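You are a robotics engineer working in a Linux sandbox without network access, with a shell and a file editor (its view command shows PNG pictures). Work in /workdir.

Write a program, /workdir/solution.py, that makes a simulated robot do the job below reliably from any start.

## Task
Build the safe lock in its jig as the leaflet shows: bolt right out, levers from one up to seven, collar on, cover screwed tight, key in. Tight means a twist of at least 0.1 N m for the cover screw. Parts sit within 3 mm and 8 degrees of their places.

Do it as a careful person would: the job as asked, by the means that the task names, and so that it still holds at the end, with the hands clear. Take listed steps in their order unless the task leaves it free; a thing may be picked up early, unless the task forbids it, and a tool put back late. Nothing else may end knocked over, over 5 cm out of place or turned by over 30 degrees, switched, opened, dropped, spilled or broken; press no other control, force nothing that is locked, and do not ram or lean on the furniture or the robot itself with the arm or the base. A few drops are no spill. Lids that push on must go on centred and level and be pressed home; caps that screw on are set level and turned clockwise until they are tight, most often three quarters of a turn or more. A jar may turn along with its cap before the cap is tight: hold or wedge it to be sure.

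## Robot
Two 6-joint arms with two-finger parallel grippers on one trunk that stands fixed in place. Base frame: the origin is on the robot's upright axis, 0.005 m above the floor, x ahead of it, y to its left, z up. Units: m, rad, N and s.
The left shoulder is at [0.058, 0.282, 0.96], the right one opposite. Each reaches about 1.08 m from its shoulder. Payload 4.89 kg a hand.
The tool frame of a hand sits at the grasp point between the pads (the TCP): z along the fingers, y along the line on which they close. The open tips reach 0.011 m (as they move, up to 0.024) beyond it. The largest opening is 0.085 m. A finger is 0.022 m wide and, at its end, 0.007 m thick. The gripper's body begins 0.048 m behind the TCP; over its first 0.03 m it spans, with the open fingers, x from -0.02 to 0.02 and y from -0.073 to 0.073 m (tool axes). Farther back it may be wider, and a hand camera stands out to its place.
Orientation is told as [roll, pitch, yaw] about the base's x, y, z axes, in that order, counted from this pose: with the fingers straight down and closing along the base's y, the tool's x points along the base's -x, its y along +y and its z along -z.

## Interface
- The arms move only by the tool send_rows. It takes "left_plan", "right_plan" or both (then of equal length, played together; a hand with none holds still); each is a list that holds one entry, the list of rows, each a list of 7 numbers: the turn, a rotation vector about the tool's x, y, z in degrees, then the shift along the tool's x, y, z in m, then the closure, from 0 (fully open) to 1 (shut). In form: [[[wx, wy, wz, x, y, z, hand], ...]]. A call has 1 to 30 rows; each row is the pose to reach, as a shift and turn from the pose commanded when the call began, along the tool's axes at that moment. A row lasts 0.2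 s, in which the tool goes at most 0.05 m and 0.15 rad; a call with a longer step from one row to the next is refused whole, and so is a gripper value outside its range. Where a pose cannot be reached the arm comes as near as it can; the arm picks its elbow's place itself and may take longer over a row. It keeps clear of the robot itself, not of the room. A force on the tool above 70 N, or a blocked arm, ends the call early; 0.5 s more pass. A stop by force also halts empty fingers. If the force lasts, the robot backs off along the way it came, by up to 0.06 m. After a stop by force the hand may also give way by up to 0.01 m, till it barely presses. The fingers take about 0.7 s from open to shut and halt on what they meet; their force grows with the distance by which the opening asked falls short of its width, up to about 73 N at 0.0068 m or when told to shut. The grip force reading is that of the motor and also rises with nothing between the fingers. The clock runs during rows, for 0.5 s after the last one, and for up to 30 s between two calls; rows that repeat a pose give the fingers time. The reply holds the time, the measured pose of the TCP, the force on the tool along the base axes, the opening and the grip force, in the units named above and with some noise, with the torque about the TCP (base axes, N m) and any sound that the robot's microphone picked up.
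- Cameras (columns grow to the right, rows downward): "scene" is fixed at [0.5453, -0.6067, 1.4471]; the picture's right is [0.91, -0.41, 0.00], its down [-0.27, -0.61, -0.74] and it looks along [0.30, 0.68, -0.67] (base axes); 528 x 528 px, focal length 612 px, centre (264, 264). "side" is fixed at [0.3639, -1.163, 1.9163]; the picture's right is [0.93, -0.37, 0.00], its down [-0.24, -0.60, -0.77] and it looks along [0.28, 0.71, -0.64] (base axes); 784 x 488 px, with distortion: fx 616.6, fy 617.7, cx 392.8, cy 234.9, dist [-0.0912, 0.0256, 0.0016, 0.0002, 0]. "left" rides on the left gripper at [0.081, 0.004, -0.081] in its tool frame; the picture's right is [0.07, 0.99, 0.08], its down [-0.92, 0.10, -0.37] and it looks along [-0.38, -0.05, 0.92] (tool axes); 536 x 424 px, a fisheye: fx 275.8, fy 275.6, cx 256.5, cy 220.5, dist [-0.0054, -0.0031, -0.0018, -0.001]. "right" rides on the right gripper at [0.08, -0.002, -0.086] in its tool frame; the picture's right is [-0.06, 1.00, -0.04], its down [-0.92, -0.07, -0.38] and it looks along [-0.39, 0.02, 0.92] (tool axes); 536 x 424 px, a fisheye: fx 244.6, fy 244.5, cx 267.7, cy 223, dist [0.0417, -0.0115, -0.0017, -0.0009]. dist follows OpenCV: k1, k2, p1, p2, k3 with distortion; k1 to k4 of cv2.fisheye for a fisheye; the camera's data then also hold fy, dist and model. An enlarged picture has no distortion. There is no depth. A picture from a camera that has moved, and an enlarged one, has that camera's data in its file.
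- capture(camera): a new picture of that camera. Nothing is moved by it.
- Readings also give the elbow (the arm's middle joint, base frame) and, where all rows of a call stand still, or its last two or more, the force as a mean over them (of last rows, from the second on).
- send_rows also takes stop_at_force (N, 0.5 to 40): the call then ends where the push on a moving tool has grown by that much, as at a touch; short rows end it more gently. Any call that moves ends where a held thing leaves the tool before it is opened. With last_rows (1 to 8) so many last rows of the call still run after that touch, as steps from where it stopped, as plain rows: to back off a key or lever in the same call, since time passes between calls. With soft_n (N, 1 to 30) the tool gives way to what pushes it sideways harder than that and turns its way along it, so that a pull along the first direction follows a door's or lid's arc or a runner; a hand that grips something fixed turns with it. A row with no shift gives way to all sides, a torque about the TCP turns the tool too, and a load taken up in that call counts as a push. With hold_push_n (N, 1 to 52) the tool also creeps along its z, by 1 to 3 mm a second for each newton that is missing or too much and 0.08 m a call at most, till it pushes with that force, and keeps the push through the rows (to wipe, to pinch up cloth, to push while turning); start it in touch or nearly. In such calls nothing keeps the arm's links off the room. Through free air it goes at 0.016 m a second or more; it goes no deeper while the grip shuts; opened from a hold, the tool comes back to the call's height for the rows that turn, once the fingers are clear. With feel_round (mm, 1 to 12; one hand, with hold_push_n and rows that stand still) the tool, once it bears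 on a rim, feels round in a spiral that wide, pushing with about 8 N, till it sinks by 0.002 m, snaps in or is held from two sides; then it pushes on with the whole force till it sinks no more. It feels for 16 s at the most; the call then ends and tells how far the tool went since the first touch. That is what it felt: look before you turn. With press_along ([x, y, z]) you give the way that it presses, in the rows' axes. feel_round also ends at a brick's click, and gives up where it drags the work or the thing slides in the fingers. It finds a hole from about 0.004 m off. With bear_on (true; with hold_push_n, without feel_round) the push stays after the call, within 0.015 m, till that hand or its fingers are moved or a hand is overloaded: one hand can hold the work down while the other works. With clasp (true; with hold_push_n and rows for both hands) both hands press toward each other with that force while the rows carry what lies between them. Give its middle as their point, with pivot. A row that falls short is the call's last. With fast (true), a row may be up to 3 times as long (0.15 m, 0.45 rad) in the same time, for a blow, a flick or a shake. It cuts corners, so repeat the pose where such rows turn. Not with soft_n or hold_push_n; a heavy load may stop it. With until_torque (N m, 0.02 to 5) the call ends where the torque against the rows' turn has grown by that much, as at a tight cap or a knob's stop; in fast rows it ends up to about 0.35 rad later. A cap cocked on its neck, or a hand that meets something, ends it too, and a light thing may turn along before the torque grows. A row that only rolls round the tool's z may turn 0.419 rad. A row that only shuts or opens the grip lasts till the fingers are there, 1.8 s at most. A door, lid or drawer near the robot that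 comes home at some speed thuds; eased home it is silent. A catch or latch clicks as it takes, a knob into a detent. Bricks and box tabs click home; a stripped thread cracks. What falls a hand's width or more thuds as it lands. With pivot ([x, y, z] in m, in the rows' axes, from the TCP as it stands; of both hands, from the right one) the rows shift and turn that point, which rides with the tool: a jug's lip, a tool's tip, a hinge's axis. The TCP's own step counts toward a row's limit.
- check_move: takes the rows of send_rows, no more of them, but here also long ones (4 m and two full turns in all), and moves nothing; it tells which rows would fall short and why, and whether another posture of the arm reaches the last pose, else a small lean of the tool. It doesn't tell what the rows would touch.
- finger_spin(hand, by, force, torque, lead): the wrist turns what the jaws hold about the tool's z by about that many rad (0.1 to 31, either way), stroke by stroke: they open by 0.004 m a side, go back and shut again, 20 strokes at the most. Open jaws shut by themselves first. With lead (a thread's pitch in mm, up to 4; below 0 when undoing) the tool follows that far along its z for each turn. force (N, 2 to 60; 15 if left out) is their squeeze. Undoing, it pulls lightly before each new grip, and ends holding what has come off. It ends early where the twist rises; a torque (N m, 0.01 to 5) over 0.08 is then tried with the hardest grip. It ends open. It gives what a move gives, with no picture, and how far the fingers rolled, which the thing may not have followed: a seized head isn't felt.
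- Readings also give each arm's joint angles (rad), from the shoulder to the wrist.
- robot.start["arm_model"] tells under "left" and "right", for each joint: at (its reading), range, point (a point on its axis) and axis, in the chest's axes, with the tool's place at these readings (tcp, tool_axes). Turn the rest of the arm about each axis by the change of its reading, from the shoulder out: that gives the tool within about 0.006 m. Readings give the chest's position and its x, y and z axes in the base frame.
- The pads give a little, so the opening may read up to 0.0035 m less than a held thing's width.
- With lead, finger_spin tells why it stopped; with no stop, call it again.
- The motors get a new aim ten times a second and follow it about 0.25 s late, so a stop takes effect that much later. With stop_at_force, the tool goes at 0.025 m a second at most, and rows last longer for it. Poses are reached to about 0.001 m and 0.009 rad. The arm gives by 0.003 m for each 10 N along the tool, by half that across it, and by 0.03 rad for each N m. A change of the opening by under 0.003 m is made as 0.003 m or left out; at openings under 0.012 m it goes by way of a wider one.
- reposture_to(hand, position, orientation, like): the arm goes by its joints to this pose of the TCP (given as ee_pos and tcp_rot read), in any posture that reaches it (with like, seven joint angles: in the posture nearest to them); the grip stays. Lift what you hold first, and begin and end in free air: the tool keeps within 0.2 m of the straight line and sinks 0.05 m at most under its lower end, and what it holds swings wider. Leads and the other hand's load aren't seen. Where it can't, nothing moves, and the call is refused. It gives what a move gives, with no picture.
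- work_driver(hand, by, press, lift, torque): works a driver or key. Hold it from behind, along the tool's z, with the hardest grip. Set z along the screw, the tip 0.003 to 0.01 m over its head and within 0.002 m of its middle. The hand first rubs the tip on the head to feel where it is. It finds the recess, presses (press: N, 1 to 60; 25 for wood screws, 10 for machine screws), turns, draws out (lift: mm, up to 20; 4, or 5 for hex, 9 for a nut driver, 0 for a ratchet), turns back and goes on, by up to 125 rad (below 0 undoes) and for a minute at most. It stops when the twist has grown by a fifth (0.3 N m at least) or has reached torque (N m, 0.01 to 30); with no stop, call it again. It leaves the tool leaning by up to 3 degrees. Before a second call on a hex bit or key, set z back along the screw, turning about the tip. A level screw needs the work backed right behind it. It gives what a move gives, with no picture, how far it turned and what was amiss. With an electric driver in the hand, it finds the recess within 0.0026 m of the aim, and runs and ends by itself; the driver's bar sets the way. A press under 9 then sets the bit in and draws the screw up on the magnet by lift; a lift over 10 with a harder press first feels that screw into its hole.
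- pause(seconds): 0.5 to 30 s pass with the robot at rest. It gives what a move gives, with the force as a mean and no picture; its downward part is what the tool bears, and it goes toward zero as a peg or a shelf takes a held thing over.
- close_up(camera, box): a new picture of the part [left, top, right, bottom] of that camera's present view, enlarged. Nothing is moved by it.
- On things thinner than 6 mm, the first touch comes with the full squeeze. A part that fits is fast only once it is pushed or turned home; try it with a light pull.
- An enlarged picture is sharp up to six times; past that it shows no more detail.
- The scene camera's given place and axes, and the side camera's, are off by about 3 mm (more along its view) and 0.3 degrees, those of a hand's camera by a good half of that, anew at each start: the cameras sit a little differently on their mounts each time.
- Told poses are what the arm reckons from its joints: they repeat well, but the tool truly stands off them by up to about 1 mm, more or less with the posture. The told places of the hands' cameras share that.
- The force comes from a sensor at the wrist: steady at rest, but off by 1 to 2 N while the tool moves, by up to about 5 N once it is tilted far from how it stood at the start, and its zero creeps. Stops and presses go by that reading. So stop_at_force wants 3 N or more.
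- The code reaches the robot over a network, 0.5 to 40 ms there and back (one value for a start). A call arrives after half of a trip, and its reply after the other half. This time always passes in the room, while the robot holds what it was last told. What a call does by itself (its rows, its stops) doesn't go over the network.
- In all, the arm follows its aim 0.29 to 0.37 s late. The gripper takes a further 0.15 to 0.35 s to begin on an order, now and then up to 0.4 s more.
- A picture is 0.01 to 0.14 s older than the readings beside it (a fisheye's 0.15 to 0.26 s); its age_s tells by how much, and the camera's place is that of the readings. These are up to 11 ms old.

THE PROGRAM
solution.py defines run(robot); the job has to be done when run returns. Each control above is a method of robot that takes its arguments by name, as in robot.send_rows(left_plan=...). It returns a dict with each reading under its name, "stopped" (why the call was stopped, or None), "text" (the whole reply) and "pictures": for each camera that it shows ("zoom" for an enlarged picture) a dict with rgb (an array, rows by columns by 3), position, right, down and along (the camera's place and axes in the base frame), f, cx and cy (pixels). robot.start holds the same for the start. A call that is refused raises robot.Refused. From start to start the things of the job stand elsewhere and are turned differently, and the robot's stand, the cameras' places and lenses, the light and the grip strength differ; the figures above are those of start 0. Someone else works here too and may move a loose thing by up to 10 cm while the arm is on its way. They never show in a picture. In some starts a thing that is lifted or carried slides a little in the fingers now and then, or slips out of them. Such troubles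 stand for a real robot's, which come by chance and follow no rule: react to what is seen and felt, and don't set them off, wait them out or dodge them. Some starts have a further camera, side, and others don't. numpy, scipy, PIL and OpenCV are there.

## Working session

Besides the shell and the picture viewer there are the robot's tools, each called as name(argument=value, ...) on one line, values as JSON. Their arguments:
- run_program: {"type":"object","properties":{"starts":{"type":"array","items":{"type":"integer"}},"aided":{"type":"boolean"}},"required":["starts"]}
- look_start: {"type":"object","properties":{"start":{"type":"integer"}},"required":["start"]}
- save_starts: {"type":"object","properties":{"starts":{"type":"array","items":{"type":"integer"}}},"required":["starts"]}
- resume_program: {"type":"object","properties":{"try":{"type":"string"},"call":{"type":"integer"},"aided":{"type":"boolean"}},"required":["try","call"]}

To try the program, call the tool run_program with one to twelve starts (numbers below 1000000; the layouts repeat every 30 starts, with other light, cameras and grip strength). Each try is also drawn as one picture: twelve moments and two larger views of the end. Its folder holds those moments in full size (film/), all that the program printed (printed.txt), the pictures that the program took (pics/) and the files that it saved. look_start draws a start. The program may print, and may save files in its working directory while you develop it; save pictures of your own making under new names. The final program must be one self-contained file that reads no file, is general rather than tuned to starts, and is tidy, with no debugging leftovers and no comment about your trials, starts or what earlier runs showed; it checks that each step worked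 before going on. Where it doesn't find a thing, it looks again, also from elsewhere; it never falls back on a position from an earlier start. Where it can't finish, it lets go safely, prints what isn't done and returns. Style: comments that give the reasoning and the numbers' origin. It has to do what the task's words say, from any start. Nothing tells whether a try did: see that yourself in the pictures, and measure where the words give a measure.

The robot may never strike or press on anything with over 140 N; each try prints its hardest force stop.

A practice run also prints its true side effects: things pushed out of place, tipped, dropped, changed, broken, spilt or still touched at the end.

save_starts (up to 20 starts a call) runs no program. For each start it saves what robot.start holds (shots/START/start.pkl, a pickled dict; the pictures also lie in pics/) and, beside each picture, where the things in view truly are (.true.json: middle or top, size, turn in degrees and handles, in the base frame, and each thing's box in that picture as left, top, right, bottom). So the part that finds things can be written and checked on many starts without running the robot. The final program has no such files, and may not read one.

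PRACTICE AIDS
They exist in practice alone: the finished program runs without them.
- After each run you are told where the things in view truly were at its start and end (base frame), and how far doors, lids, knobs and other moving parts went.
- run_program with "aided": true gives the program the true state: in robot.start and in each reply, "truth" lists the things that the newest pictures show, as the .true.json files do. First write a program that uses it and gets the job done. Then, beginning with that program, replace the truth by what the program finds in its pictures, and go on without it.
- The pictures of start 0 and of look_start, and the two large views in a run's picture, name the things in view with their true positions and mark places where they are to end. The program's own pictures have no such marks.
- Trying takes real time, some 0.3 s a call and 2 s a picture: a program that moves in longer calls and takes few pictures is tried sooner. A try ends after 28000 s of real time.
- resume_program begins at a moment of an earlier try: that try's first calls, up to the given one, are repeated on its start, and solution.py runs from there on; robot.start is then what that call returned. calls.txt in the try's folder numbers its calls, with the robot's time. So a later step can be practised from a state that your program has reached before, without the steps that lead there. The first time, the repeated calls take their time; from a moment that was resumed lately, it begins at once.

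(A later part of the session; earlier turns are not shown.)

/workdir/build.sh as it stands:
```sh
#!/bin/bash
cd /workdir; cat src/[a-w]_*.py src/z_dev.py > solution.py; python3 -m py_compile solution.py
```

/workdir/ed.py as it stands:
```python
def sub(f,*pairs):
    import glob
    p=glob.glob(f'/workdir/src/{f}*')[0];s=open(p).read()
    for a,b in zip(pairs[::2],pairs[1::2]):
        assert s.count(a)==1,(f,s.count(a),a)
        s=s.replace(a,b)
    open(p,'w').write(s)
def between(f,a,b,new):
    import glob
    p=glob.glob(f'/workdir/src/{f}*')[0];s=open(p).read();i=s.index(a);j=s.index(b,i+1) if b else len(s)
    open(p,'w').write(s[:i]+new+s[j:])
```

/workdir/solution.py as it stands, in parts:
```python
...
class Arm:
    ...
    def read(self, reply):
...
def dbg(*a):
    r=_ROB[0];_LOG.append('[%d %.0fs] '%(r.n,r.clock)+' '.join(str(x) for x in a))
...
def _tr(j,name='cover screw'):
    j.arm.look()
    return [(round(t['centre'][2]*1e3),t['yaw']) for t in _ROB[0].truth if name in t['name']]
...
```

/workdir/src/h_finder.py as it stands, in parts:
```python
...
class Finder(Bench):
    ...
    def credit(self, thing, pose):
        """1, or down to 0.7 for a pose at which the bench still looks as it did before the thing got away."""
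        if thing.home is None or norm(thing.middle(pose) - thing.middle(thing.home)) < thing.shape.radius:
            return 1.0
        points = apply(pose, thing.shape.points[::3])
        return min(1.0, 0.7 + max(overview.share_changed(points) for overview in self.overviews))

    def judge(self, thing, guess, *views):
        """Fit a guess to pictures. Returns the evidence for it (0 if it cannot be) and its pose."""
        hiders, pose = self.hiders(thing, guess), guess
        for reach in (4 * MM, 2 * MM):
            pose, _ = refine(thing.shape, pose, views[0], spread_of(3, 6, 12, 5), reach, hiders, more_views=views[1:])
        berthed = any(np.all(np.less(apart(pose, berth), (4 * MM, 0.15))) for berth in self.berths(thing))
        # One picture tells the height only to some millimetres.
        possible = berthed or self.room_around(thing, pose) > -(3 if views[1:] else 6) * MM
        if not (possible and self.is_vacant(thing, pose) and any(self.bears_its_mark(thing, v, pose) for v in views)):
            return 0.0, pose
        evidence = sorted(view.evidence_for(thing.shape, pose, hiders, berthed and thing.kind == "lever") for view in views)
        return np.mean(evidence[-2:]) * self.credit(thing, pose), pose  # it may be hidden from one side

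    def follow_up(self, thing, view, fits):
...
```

```bash
cd /workdir && python3 - <<'E'
from ed import *
sub('h_','''        return np.mean(evidence[-2:]) * self.credit(thing, pose), pose  # it may be hidden from one side
''','''        benefit = 0.15 * (berthed and thing is self.key)  # upright it shows little, but there is nothing like it there
        return np.mean(evidence[-2:]) * self.credit(thing, pose) + benefit, pose  # it may be hidden from one side
''')
E
./build.sh; cat src/a_geom.py src/b_model.py src/c_parts.py
```

```text
import contextlib
import copy
import functools
import itertools
import operator

import cv2
import numpy as np
from scipy.optimize import least_squares, linear_sum_assignment
from scipy.spatial.transform import Rotation

MM = 0.001
DEG = np.pi / 180
inv = np.linalg.inv
norm = np.linalg.norm
first_of = operator.itemgetter(0)


class Trouble(Exception):
    """A step cannot be finished."""


class Slipped(Exception):
    """A part has left the fingers."""


# ---------------------------------------------------------------- poses (4 x 4 matrices)

def shift(x=0.0, y=0.0, z=0.0):
    pose = np.eye(4)
    pose[:3, 3] = x, y, z
    return pose


def turn(x=0.0, y=0.0, z=0.0):
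    """The turn by a rotation vector."""
    pose = np.eye(4)
    pose[:3, :3] = cv2.Rodrigues(np.array([x, y, z], float))[0]
    return pose


def nudge(six):
    """The pose made of a shift (first three numbers) and a rotation vector."""
    return shift(*six[:3]) @ turn(*six[3:6])


def apply(pose, points):
    return np.asarray(points, float) @ pose[:3, :3].T + pose[:3, 3]


def place_of(pose):
    return pose[:3, 3]


def rotvec_of(pose):
    return Rotation.from_matrix(pose[:3, :3]).as_rotvec()


def yaw_of(pose):
    return np.arctan2(pose[1, 0], pose[0, 0])


def tilt_of(pose):
    return np.arccos(np.clip(pose[2, 2], -1, 1))


def raised(pose, height):
    return shift(z=height) @ pose


def apart(a, b):
    """Distance and angle between two poses."""
    return norm(place_of(a) - place_of(b)), norm(rotvec_of(inv(a) @ b))


def direction(vector):
    return vector / max(norm(vector), 1e-9)


def axes_of(y, z):
    """The turn whose y axis is y, and whose z axis is as near to z as it can be."""
    pose = np.eye(4)
    x = direction(np.cross(y, z))
    pose[:3, :3] = np.column_stack([x, direction(y), np.cross(x, direction(y))])
    return pose


def wrap(angle):
    return (angle + np.pi) % (2 * np.pi) - np.pi


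# ---------------------------------------------------------------- shapes

def circle(x, y, diameter):
    angles = np.linspace(0, 2 * np.pi, 32, endpoint=False)
    return np.c_[x + diameter / 2 * np.cos(angles), y + diameter / 2 * np.sin(angles)]


def oblong(x0, x1, y0, y1, radius=0.0):
    """A rectangle, anticlockwise, with corners rounded by radius."""
    if not radius:
        return np.array([(x1, y1), (x0, y1), (x0, y0), (x1, y0)], float)
    centres = oblong(x0 + radius, x1 - radius, y0 + radius, y1 - radius)
    return np.array([centre + radius * np.array([np.cos(a), np.sin(a)])
                     for k, centre in enumerate(centres)
                     for a in (k + np.linspace(0, 1, 5)) * np.pi / 2])


class Shape:
    """A thing as convex prisms, and points on the edges that a camera can see of it.

    It is described in mm, and kept in m and multiplied by this start's scale.
    """

    def __init__(self, scale=1.0, spacing=1.5, exactness=0.12):
        self.unit = scale * MM
        self.spacing = spacing
        self.exactness = exactness * MM
        self.solids = []
        self.points = np.zeros((0, 3))
        self.tangents = np.zeros((0, 3))
        # The two faces beside each point of a round wall: it is an edge only where it is the
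        # outline, i.e. where one face is seen and the other not. Zero for a sharp edge.
        self.faces = np.zeros((0, 2, 3))
        # The side from which each point counts, and that of the lines drawn next. Zero for any side.
        self.sides = np.zeros((0, 3))
        self.side = (0, 0, 0)

    def line(self, corners, faces=None, frame=np.eye(3)):
        corners = np.asarray(corners, float) @ frame.T
        steps = np.diff(corners, axis=0)
        lengths = norm(steps, axis=1)
        ends = np.cumsum(lengths)
        count = max(2, int(round(ends[-1] / self.spacing)))
        along = (np.arange(count) + 0.5) * ends[-1] / count
        piece = np.searchsorted(ends, along)
        tangents = steps[piece] / lengths[piece, None]
        points = corners[piece + 1] - tangents * (ends[piece] - along)[:, None]
        faces = np.zeros((2, 3)) if faces is None else faces @ frame.T
        self.points = np.r_[self.points, points * self.unit]
        self.tangents = np.r_[self.tangents, tangents]
        self.faces = np.r_[self.faces, np.tile(faces, (count, 1, 1))]
        self.sides = np.r_[self.sides, np.tile(self.side, (count, 1))]
        return self

    def loop(self, outline, z, frame=np.eye(3)):
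        closed = np.r_[outline, outline[:1]]
        return self.line(np.c_[closed, np.full(len(closed), z)], frame=frame)

    def prism(self, outline, z0, z1, edges="top side foot", frame=np.eye(3)):
        outline = np.asarray(outline, float)
        steps = np.roll(outline, -1, axis=0) - outline
        normals = np.c_[steps[:, 1], -steps[:, 0], np.zeros(len(steps))]
        normals /= norm(normals, axis=1)[:, None]
        offsets = np.r_[np.sum(normals[:, :2] * outline, axis=1), z1, -z0]
        self.solids.append((np.r_[normals, [(0, 0, 1), (0, 0, -1)]] @ frame.T, offsets * self.unit))
        if "top" in edges:
            self.loop(outline, z1, frame)
        if "foot" in edges:
            self.loop(outline, z0, frame)
        if "side" in edges:
            for k, (x, y) in enumerate(outline):
                faces = normals[[k - 1, k]]
                self.line([(x, y, z0), (x, y, z1)], faces if faces[0] @ faces[1] > 0.8 else None, frame)
        return self

    def cone(self, z0, outline0, z1, outline1):
        """A smooth piece that joins two round outlines of like shape."""
        starts, ends = (np.c_[outline, np.full(len(outline), z)] for outline, z in ((outline0, z0), (outline1, z1)))
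        normals = np.cross(np.roll(starts, -1, axis=0) - starts, ends - starts)
        normals /= norm(normals, axis=1)[:, None]
        offsets = np.r_[np.sum(normals * starts, axis=1), z1, -z0]
        self.solids.append((np.r_[normals, [(0, 0, 1), (0, 0, -1)]], offsets * self.unit))
        for k, corners in enumerate(zip(starts, ends)):
            self.line(corners, normals[[k - 1, k]])
        return self

    def loaded_with(self, pile):
        """This shape with a loose pile of (shape, pose) pairs on it. Of these, only the top one shows clear edges."""
        whole = copy.copy(self)
        for shape, pose in pile:
            whole.solids = whole.solids + [(normals @ pose[:3, :3].T, offsets - normals @ place_of(inv(pose)))
                                           for normals, offsets in shape.solids]
            whole.points, whole.tangents = np.r_[self.points, apply(pose, shape.points)], np.r_[self.tangents, shape.tangents]
            whole.faces, whole.sides = np.r_[self.faces, shape.faces], np.r_[self.sides, shape.sides]
            whole.exactness = 0.35 * MM
        return whole

    @property
    def radius(self):
        return norm(self.points - self.points.mean(axis=0), axis=1).max()

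    def hides(self, points, eye, margin):
        """Which points have the shape, grown by margin, between them and the eye."""
        hidden = np.zeros(len(points), bool)
        for normals, offsets in self.solids:
            rate = (eye - points) @ normals.T
            rate[np.abs(rate) < 1e-12] = 1e-12
            crossing = (offsets + margin - points @ normals.T) / rate
            enters = np.where(rate < 0, crossing, 0).max(axis=1, initial=0)
            leaves = np.where(rate > 0, crossing, 1).min(axis=1, initial=1)
            hidden |= enters < leaves
        return hidden

    def distance(self, points):
        """About how far each point is outside the shape (below 0: inside)."""
        return np.min([(points @ normals.T - offsets).max(axis=1) for normals, offsets in self.solids], axis=0)

    def edges_from(self, eye):
        """The edge points, and their tangents, that the shape shows to an eye."""
        facing = np.einsum("nij,nj->ni", self.faces, eye - self.points)
        shown = np.sum(self.sides * (eye - self.points), axis=1) >= 0
        chosen = np.flatnonzero(shown & (facing[:, 0] * facing[:, 1] <= 0))
        chosen = chosen[~self.hides(self.points[chosen], eye, -0.05 * MM)]
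        return self.points[chosen], self.tangents[chosen]


# ---------------------------------------------------------------- the kit
# Sizes are in mm, measured in close-ups, for a case 120 mm long. The whole kit is some percent
# larger or smaller at each start, which the survey of the jig measures. The case's frame lies
# midway between its screw bosses at the height of the rim; the bolt shoots along its +x.

BENCH_Z = -40.9
PLATE_Z = -28.9
FLOOR_Z = -25.1
POST = (-34.6, 7.25)
POST_TOP = 5.9
DOWEL = (48.15, -29.35)
SCREW_HOLES = ((-48.15, -29.35), (48.15, 29.35))
KEYHOLE = (0.0, -19.8)
DOTS = [(20.22 * k, -70.75) for k in range(-3, 4)]  # the jig's legend: marks 1 to 7
TAIL = 2.4  # thickness of the bolt's tail
LEVER = 2.35
LEVER_SIDE = 12.38
COLLAR = 4.2
COVER = 2.7
ESCUTCHEON = 14.1
SCREW = 17.4
HEAD = 4.1
TRAY = 8.1
RAIL = 17.8
BLOCK = 25.0
SOCKETS = ((-47.8, 2.6), (-4.8, 0.0), (38.9, 0.0))  # in the block, for the key and the screws
# The screwdriver's cross-sections: distance from the tip, height and width.
DRIVER = ((0, 1.2, 1.2), (3.4, 5.9, 5.9), (15.8, 5.9, 5.9), (42, 23, 23), (44.7, 27.4, 27.6),
          (53.3, 24.4, 25.7), (62.5, 30.2, 33.1), (84.4, 31.7, 34.7), (91.2, 19.5, 21.3))

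ABOVE, BELOW, ANY_SIDE = (0, 0, 1), (0, 0, -1), (0, 0, 0)
ACROSS_X = np.array([[0, 0, 1], [1, 0, 0], [0, 1, 0]], float)  # an outline in (y, z), drawn out along x
ACROSS_Y = np.array([[0, 1, 0], [0, 0, 1], [1, 0, 0]], float)  # an outline in (z, x), drawn out along y


def jig_shape(scale):
    shape = Shape(scale, 1.8).prism(oblong(-91.5, 101, -82.2, 62, 2), BENCH_Z, PLATE_Z - 1, "top")
    for x, y in DOTS:
        shape.loop(circle(x, y, 15.2), PLATE_Z)
    shape.prism(oblong(-60, 60, -40.9, 39.85), PLATE_Z, FLOOR_Z, "")
    for wall in ((-60, 60, -40.9, -37.5), (-60, 60, 36.6, 39.85), (-60, -56.65, -37.5, 36.6),
                 (56.65, 60, -37.5, -6.95), (56.65, 60, 21.65, 36.6)):
        shape.prism(oblong(*wall), PLATE_Z, -0.6, "top")  # the rim's bevel puts its edges lower
    for x, y in SCREW_HOLES:
        shape.prism(circle(x, y, 12.65), FLOOR_Z, 0, "top").loop(circle(x, y, 5.45), 0)
    shape.prism(circle(*DOWEL, 11.5), FLOOR_Z, 0, "")
    for x, y in (POST, DOWEL):
        shape.prism(circle(x, y, 5.3), FLOOR_Z, 3.5, "").loop(circle(x, y, 3.15), POST_TOP - 0.1)
    return shape


def tray_shape():
    """Its frame lies under the collar's peg. Seven rails carry the levers."""
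    shape = Shape(spacing=2.0).prism(oblong(-135, 55, -203, 35), 0, TRAY, "")
    for x, y in list(itertools.product((0, -99.5), -55.7 * np.arange(4)))[1:]:
        shape.prism(oblong(x - 26, x + 26, y - 7.5, y + 7.5), TRAY, RAIL, "top")
    return shape.prism(circle(0, 0, 9), TRAY, RAIL, "top")


def block_shape(scale):
    return Shape(scale, 2.5).prism(oblong(-71.8, 71.8, -26, 26), 0, BLOCK)


def bolt_shape(scale):
    """Its frame lies at the far end of its slot, where the post stands when the bolt is right out."""
    shape = Shape(scale).prism(oblong(-13.6, 112, -13.5, 13.5, 2), 0, TAIL, "")
    shape.prism(oblong(69.9, 114.2, -13.35, 13.35), 0, 18.7)
    shape.prism(oblong(48.3, 51.7, -1.7, 1.7), TAIL, 23.6, "top side")
    for z, shape.side in ((TAIL, ANY_SIDE), (0, BELOW)):
        shape.spacing = 1.5
        shape.line([(70, 13.5, z), (-13.6, 13.5, z), (-13.6, -13.5, z), (70, -13.5, z)])
        shape.spacing = 0.8
        shape.loop(oblong(-3.4, 16.8, -3.4, 3.4, 3.39), z)
    return shape


def lever_shape(scale, belly=None):
    """Its frame lies in its pivot hole. The belly, which the key lifts, differs from lever to lever."""
    outline = oblong(-9.75, 59.5, -LEVER_SIDE, LEVER_SIDE, 2.8)
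    shape = Shape(scale, 1.2).prism(outline, 0, LEVER, "")
    rim = np.r_[[(50, -LEVER_SIDE)], np.roll(outline, 5, axis=0), [(17, -LEVER_SIDE)]]
    if belly is not None:
        low = -LEVER_SIDE - belly
        bulge = np.array([(17.5, -LEVER_SIDE), (25, low), (43.5, low), (49, -LEVER_SIDE)])
        shape.prism(bulge, 0, LEVER, "")
        rim = np.r_[rim, bulge]
    for z, shape.side in ((LEVER, ABOVE), (0, BELOW)):
        shape.line(np.c_[rim, np.full(len(rim), z)]).loop(circle(0, 0, 6.85), z)
        for x in (6.2, 23.05):  # the borders of the coloured mark
            shape.line([(x, -LEVER_SIDE, z), (x, LEVER_SIDE, z)])
        for mouth, end in ((39.6, 33.15), (46.65, 53.1)):  # the gate's two pockets
            shape.line([(mouth, 4.45, z), (end, 4.45, z), (end, -4.45, z), (mouth, -4.45, z)])
    return shape


def collar_shape(scale):
    return Shape(scale, 0.5).prism(circle(0, 0, 15.4), 0, COLLAR).loop(circle(0, 0, 6.57), COLLAR)


def cover_shape(scale):
    outline = oblong(-60, 60, -40.8, 39.85, 2.5)
    shape = Shape(scale, 1.8).prism(outline, 0, COVER - 0.3, "")
    shape.prism(oblong(-10.35, 10.35, -38.8, 16.9, 4), COVER, ESCUTCHEON - 0.6, "top foot")
    shape.spacing = 1.0
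    shape.loop(np.r_[np.roll(circle(*KEYHOLE, 8), 4, axis=0)[:25], [(-2.8, -33.8), (2.8, -33.8)]], ESCUTCHEON - 0.3)
    for z, shape.side in ((COVER - 0.25, ABOVE), (0, BELOW)):
        shape.spacing = 1.8
        shape.loop(outline, z)
        shape.spacing = 1.0
        for x, y in (POST, DOWEL, *SCREW_HOLES):
            shape.loop(circle(x, y, 7.3), z)
    return shape


def screw_shape(scale):
    """Its frame lies at its tip."""
    shape = Shape(scale, 0.4).prism(circle(0, 0, 5.1), 0.6, SCREW - HEAD, "side foot")
    shape.prism(circle(0, 0, 10.3), SCREW - HEAD, SCREW - 1.25)
    return shape.prism(circle(0, 0, 8.37), SCREW - 1.25, SCREW, "top")


def key_shape(scale):
    """Its frame lies at its tip; the bit points along -y."""
    shape = Shape(scale, 0.8, 0.2).prism(circle(0, 0, 6.75), 0.8, 61.8)
    shape.prism(oblong(-1.5, 1.5, -11.6, -3), 1.1, 20)
    shape.prism(circle(0, 73.3, 28), -2, 2, "top foot", ACROSS_X)
    for face in (-2, 2):
        shape.side = (face, 0, 0)
        shape.loop(circle(0, 77.1, 10.7), face, ACROSS_X)
    return shape


def driver_shape(scale):
    """The stubby screwdriver. Its frame lies at its tip; its handle is oval, and lies with x up or down."""
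    tip, flutes, black, *handle = [(z, circle(0, 0, 1) * size) for z, *size in DRIVER]
    shape = Shape(scale, 0.8, 0.25).cone(*tip, *flutes).cone(*flutes, *black).loop(black[1], black[0])
    shape.prism(black[1], black[0], handle[0][0], "")  # the bright shank mirrors the room: its outline misleads
    shape.spacing = 1.5
    for front, rear in zip(handle, handle[1:]):
        shape.cone(*front, *rear)
    for z, outline in (handle[1], handle[2], handle[4]):  # its guard, and the borders of its dark band
        shape.loop(outline, z)
    return shape


@functools.lru_cache(maxsize=256)
def hand_shape(opening, margin=0.0):
    """The gripper in its tool frame, grown by margin (mm)."""
    inner, tip = opening / MM / 2, tip_depth(opening) / MM + margin
    shape = Shape()
    for side in (-1, 1):
        shape.spacing = 3.0
        pad = sorted((side * (inner - 0.3 * margin), side * (inner + 7 + margin)))
        shape.prism(oblong(tip - 39, tip, -11 - margin, 11 + margin, 4), *pad, "top foot", ACROSS_Y)
        backing = sorted((side * (inner + 7), side * (inner + 13.5 + margin)))
        shape.prism(oblong(-7.5 - margin, 7.5 + margin, *backing), tip - 40, tip - 5.5, "top side")
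        shape.spacing = 15.0
        links = np.array([(inner + 1, tip - 35), (6, -75), (70, -75), (inner + 30, tip - 43), (inner + 15, tip - 35)])
        shape.prism((links * (side, 1))[::side], -16 - 2 * margin, 16 + 2 * margin, "top foot", ACROSS_X)
    shape.prism(oblong(-20, 20, -30, 30), -80, -48, "").prism(oblong(-58, 40, -43, 43), -200, -76, "top foot")
    return shape.prism(oblong(60, 100, -22, 22), -120, -100, "top")  # the camera, behind its lens
```

```bash
cd /workdir && cat src/d_view.py
```

```text
# ---------------------------------------------------------------- pictures

GAMMA = 2.2


class View:
    """A picture with its camera. `hiders` are the (shape, pose) pairs that block its sight."""

    def __init__(self, picture, mount_error=np.eye(4), hiders=()):
        self.lens = picture
        self.told = shift(*picture["position"])
        axes = np.column_stack([picture["right"], picture["down"], picture["along"]])
        self.told[:3, :3] = Rotation.from_matrix(axes).as_matrix()
        self.pose = self.told @ mount_error
        self.hiders = list(hiders)
        self.memo = {}  # results of search(), which like things share
        self.image = cv2.GaussianBlur(np.asarray(picture["rgb"], np.float32), (0, 0), 0.7)
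        self.size = np.array(self.image.shape[1::-1])
        self.explained = np.zeros(self.image.shape[:2], np.uint8)  # where known things have their edges
        # Most of a picture is plain, so the median step between pixels measures its grain.
        self.grain = max(0.7, float(np.median(norm(self.image[::3, 2:] - self.image[::3, :-2], axis=2))) / 2)

    def through_lens(self, points):
        """Pixels of points given in the camera's frame (the lens models of OpenCV)."""
        lens = self.lens
        x, y, z = points[..., 0], points[..., 1], points[..., 2]
        if lens.get("model") == "fisheye":
            r = np.hypot(x, y) + 1e-12
            angle = np.minimum(np.arctan2(r, z), 1.5)
            gain = angle * np.polyval([*lens["dist"][::-1], 1], angle ** 2) / r
            u, v = x * gain, y * gain
        else:
            u, v = x / np.maximum(z, 1e-4), y / np.maximum(z, 1e-4)
            if lens.get("model") == "radial":
                k1, k2, p1, p2, k3 = lens["dist"]
                r2 = np.minimum(u * u + v * v, 1.5)
                gain = np.polyval([k3, k2, k1, 1], r2)
                u, v = (u * gain + 2 * p1 * u * v + p2 * (r2 + 2 * u * u),
                        v * gain + 2 * p2 * u * v + p1 * (r2 + 2 * v * v))
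        return np.stack([lens["f"] * u + lens["cx"], lens.get("fy", lens["f"]) * v + lens["cy"]], axis=-1)

    def pixels(self, points):
        return self.through_lens(apply(inv(self.pose), points))

    def frames(self, pixels, border=3):
        inside = np.all((pixels >= border) & (pixels <= self.size - 1 - border), axis=-1)
        if self.lens.get("model") == "fisheye":  # its picture is a disc as wide as the frame
            inside &= norm(pixels - (self.lens["cx"], self.lens["cy"]), axis=-1) < 0.98 * self.lens["f"]
        return inside

    def shows(self, points, hiders=()):
        """Which points are in the picture and not behind something known."""
        seen = self.frames(self.pixels(points))
        for shape, pose in [*self.hiders, *hiders]:
            back = inv(pose)
            seen[seen] = ~shape.hides(apply(back, points[seen]), apply(back, place_of(self.pose)), 0.0)
        return seen

    def colours(self, pixels):
        pixels = np.asarray(pixels, np.float32)
        table = pixels.reshape(len(pixels), -1, 2)
        return cv2.remap(self.image, table, None, cv2.INTER_CUBIC,
                         borderMode=cv2.BORDER_REPLICATE).reshape(*pixels.shape[:-1], 3)

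    def edges_of(self, shape, pose, hiders=()):
        """A shape's edges in this picture: its points, their pixels and the edges' normals there."""
        points, tangents = shape.edges_from(apply(inv(pose), place_of(self.pose)))
        seen = self.shows(apply(pose, points), hiders)
        points, tangents = points[seen], tangents[seen]
        pixels = self.pixels(apply(pose, points))
        along = self.pixels(apply(pose, points + 1e-4 * tangents)) - pixels
        along /= norm(along, axis=1)[:, None] + 1e-12
        return points, pixels, along[:, ::-1] * (1, -1)

    def count_edges(self, shape, pose):
        """How many edge points a shape would show if nothing else hid it."""
        return len(shape.edges_from(place_of(inv(pose) @ self.pose))[0])

    def misses(self, shape, pose):
        """True if most of a shape is behind the fingers or outside the picture."""
        return len(self.edges_of(shape, pose)[0]) < 0.3 * self.count_edges(shape, pose)

    def explain(self, scene):
        """Mark the edges of known (shape, pose) pairs, so that they are not taken for those of another thing."""
        self.memo.clear()
        for shape, pose in scene:
            _, pixels, normals = self.edges_of(shape, pose, [(s, raised(p, -MM)) for s, p in scene if p is not pose])
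            reach = 1.3 * MM * self.lens["f"] / apart(pose, self.pose)[0]
            for pixel, along in zip(pixels, reach * normals[:, ::-1] * (1, -1)):
                cv2.line(self.explained, *np.rint([pixel - along, pixel + along]).astype(int), 1, int(1.5 * reach) + 1)

    def is_unexplained(self, pixels):
        cells = np.clip(np.rint(pixels).astype(int), 0, self.size - 1)
        return self.explained[cells[..., 1], cells[..., 0]] == 0

    def evidence_for(self, shape, pose, hiders, flush=False):
        """The share of a shape's edges that are there in the picture.

        Edges that are hidden count half as much against it as missing ones. So do those that
        something known explains, unless the shape lies flush on that.
        """
        _, pixels, normals = self.edges_of(shape, pose, hiders)
        telling = self.is_unexplained(pixels) | flush
        if telling.sum() < 8:
            return 0.0
        offsets, weights = self.steps_across(pixels[telling], normals[telling], 2)
        met = np.minimum(1, 1.5 * (weights * (abs(offsets) < 1.1)).max(axis=1))
        return 2 * met.sum() / (len(met) + self.count_edges(shape, pose))

    def steps_across(self, pixels, normals, reach):
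        """The four strongest colour steps along each normal: their offsets (px) and weights (0 to 1)."""
        offsets = np.arange(-reach - 1.5, reach + 2, 0.5)
        sideways = normals[:, ::-1] * (1, -1)
        lines = pixels[:, None] + offsets[:, None] * normals[:, None]
        profile = np.mean([self.colours(lines + k * sideways[:, None]) for k in (-2, -1, 0, 1, 2)], axis=0)
        here = norm(profile[:, 4:-1] - profile[:, 1:-4], axis=2) / 1.5 / self.grain
        # A lens blurs light, not pixel values: only with the gamma undone does an edge lie where it is steepest.
        light = (np.maximum(profile, 0) / 255) ** GAMMA
        slope = norm(light[:, 3:] - light[:, :-3], axis=2)
        before, middle, after = slope[:, :-2], slope[:, 1:-1], slope[:, 2:]
        peak = (middle > before) & (middle >= after) & (here > 1.8)
        summit = 0.25 * (after - before) / np.maximum(2 * middle - before - after, 1e-9)
        where = offsets[1:-4] + 0.75 + np.where(peak, summit, 0)
        weight = np.where(peak, here ** 2 / (here ** 2 + 3.0 ** 2), 0)
        # Sharpening leaves a faint echo on both sides of a strong edge.
        weight *= here > 0.3 * cv2.dilate(here, np.ones((1, 13), np.uint8))
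        best = np.argsort(-weight, axis=1)[:, :4]
        return np.take_along_axis(where, best, 1), np.take_along_axis(weight, best, 1)


def adjust(shape, views, pose_of, spread, reach, hiders=()):
    """Least-squares fit of a shape's edges to those in the pictures.

    pose_of(x) gives the shape's pose for the unknowns x, which are expected within `spread` of 0.
    Edges are looked for within `reach` (m), then ever nearer.
    Returns x and the share of the edge points that have an edge in the picture.
    """
    spread = np.asarray(spread, float)
    x = np.zeros(len(spread))
    support = 0.0
    for stage in (1.0, 0.5, 0.25, 0.0):
        slopes, offsets, weights, widths = [], [], [], []
        pose = pose_of(x)
        for view in views:
            points, pixels, normals = view.edges_of(shape, pose, hiders)
            if len(points) < 8:
                continue
            per_metre = view.lens["f"] / norm(apply(pose, points.mean(axis=0)) - place_of(view.pose))
            width = max(0.6, shape.exactness * per_metre, 0.4 * stage * reach * per_metre)
            offset, weight = view.steps_across(pixels, normals, np.ceil(2.5 * width))
            columns = []
            for step in np.diag(spread * 1e-3):
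                change = view.pixels(apply(pose_of(x + step), points)) - pixels
                columns.append(np.sum(change * normals, axis=1) * 1e3)
            slopes.append(np.transpose(columns))
            offsets.append(offset)
            weights.append(weight)
            widths.append(np.full(len(points), width))
        if not slopes:
            return x, 0.0
        slopes, offsets, weights, widths = map(np.concatenate, (slopes, offsets, weights, widths))
        rows = np.arange(len(slopes))
        step = np.zeros(len(x))
        for narrowing in (1.4, 1.4, 1.2, 1.0, 1.0, 0.8, 0.8) if stage else (1.0,) * 4:
            misses = offsets - (slopes @ step)[:, None]
            belief = weights * np.exp(-0.5 * (misses / (narrowing * widths[:, None])) ** 2)
            choice = belief.argmax(axis=1)
            # Neighbouring points err alike, so that four of them count as one.
            trust = belief[rows, choice] / widths ** 2 / 4
            step = np.linalg.solve(slopes.T @ (slopes * trust[:, None]) + np.eye(len(x)),
                                   slopes.T @ (trust * offsets[rows, choice]) - x / spread)
        x = x + step * spread
        near = np.abs(offsets - (slopes @ step)[:, None]) < 1.7 * widths[:, None]
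        support = float(np.mean(np.minimum(1, 1.5 * (weights * near).max(axis=1))))
    return x, support
```

```bash
cd /workdir && grep -c linear_sum_assignment src/[a-w]_*.py | grep -v ':0'; python3 -m pyflakes --version 2>&1 | head -1; python3 - <<'E'
from ed import *
sub('a_','import least_squares, linear_sum_assignment','import least_squares',
'''import contextlib
''','''"""Builds the seven-lever safe lock in its jig.

The order is the leaflet's: bolt right out, levers one to seven, collar, cover, both cover screws
(driven tight with the screwdriver, which is laid back), key.

Everything is found with the hands' cameras, by fitting the edges of simple models to the pictures.
The jig comes first: seen from several sides and felt with the fingertips, it gives each camera's
true mount, the kit's scale and the bench's height. A part is measured again just before it is taken,
in the fingers, and in its seat. One that has been moved or has slipped is searched for and taken
anew, through the other hand if it lies the wrong way up.
"""
import contextlib
''')
E
cat > final.sh <<'E'
#!/bin/bash
cd /workdir; cat src/[a-w]_*.py | grep -v '^ *dbg(' > solution.py; python3 -m py_compile solution.py; grep -n 'dbg\|pstr\|_tr(' solution.py; wc -l solution.py
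E
chmod +x final.sh; ./final.sh; python3 - <<'E'
import re,ast,collections
s=open('/workdir/solution.py').read();t=ast.parse(s)
names=collections.Counter(re.findall(r'[A-Za-z_]\w*',s))
for n in ast.walk(t):
    if isinstance(n,(ast.FunctionDef,ast.ClassDef)) and names[n.name]<2:print('unused',n.name)
    if isinstance(n,ast.Name) and isinstance(n.ctx,ast.Store) and names[n.id]<2:print('unused',n.id)
    if isinstance(n,ast.Attribute) and isinstance(n.ctx,ast.Store) and names[n.attr]<2:print('unused',n.attr)
print([ (i+1,len(l)) for i,l in enumerate(s.split('\n')) if len(l)>124])
E
./build.sh
```

```text
src/a_geom.py:1
python3.13: No module named pyflakes
2134 solution.py
unused run
[(195, 126), (1009, 129), (1012, 125), (1046, 125)]
```

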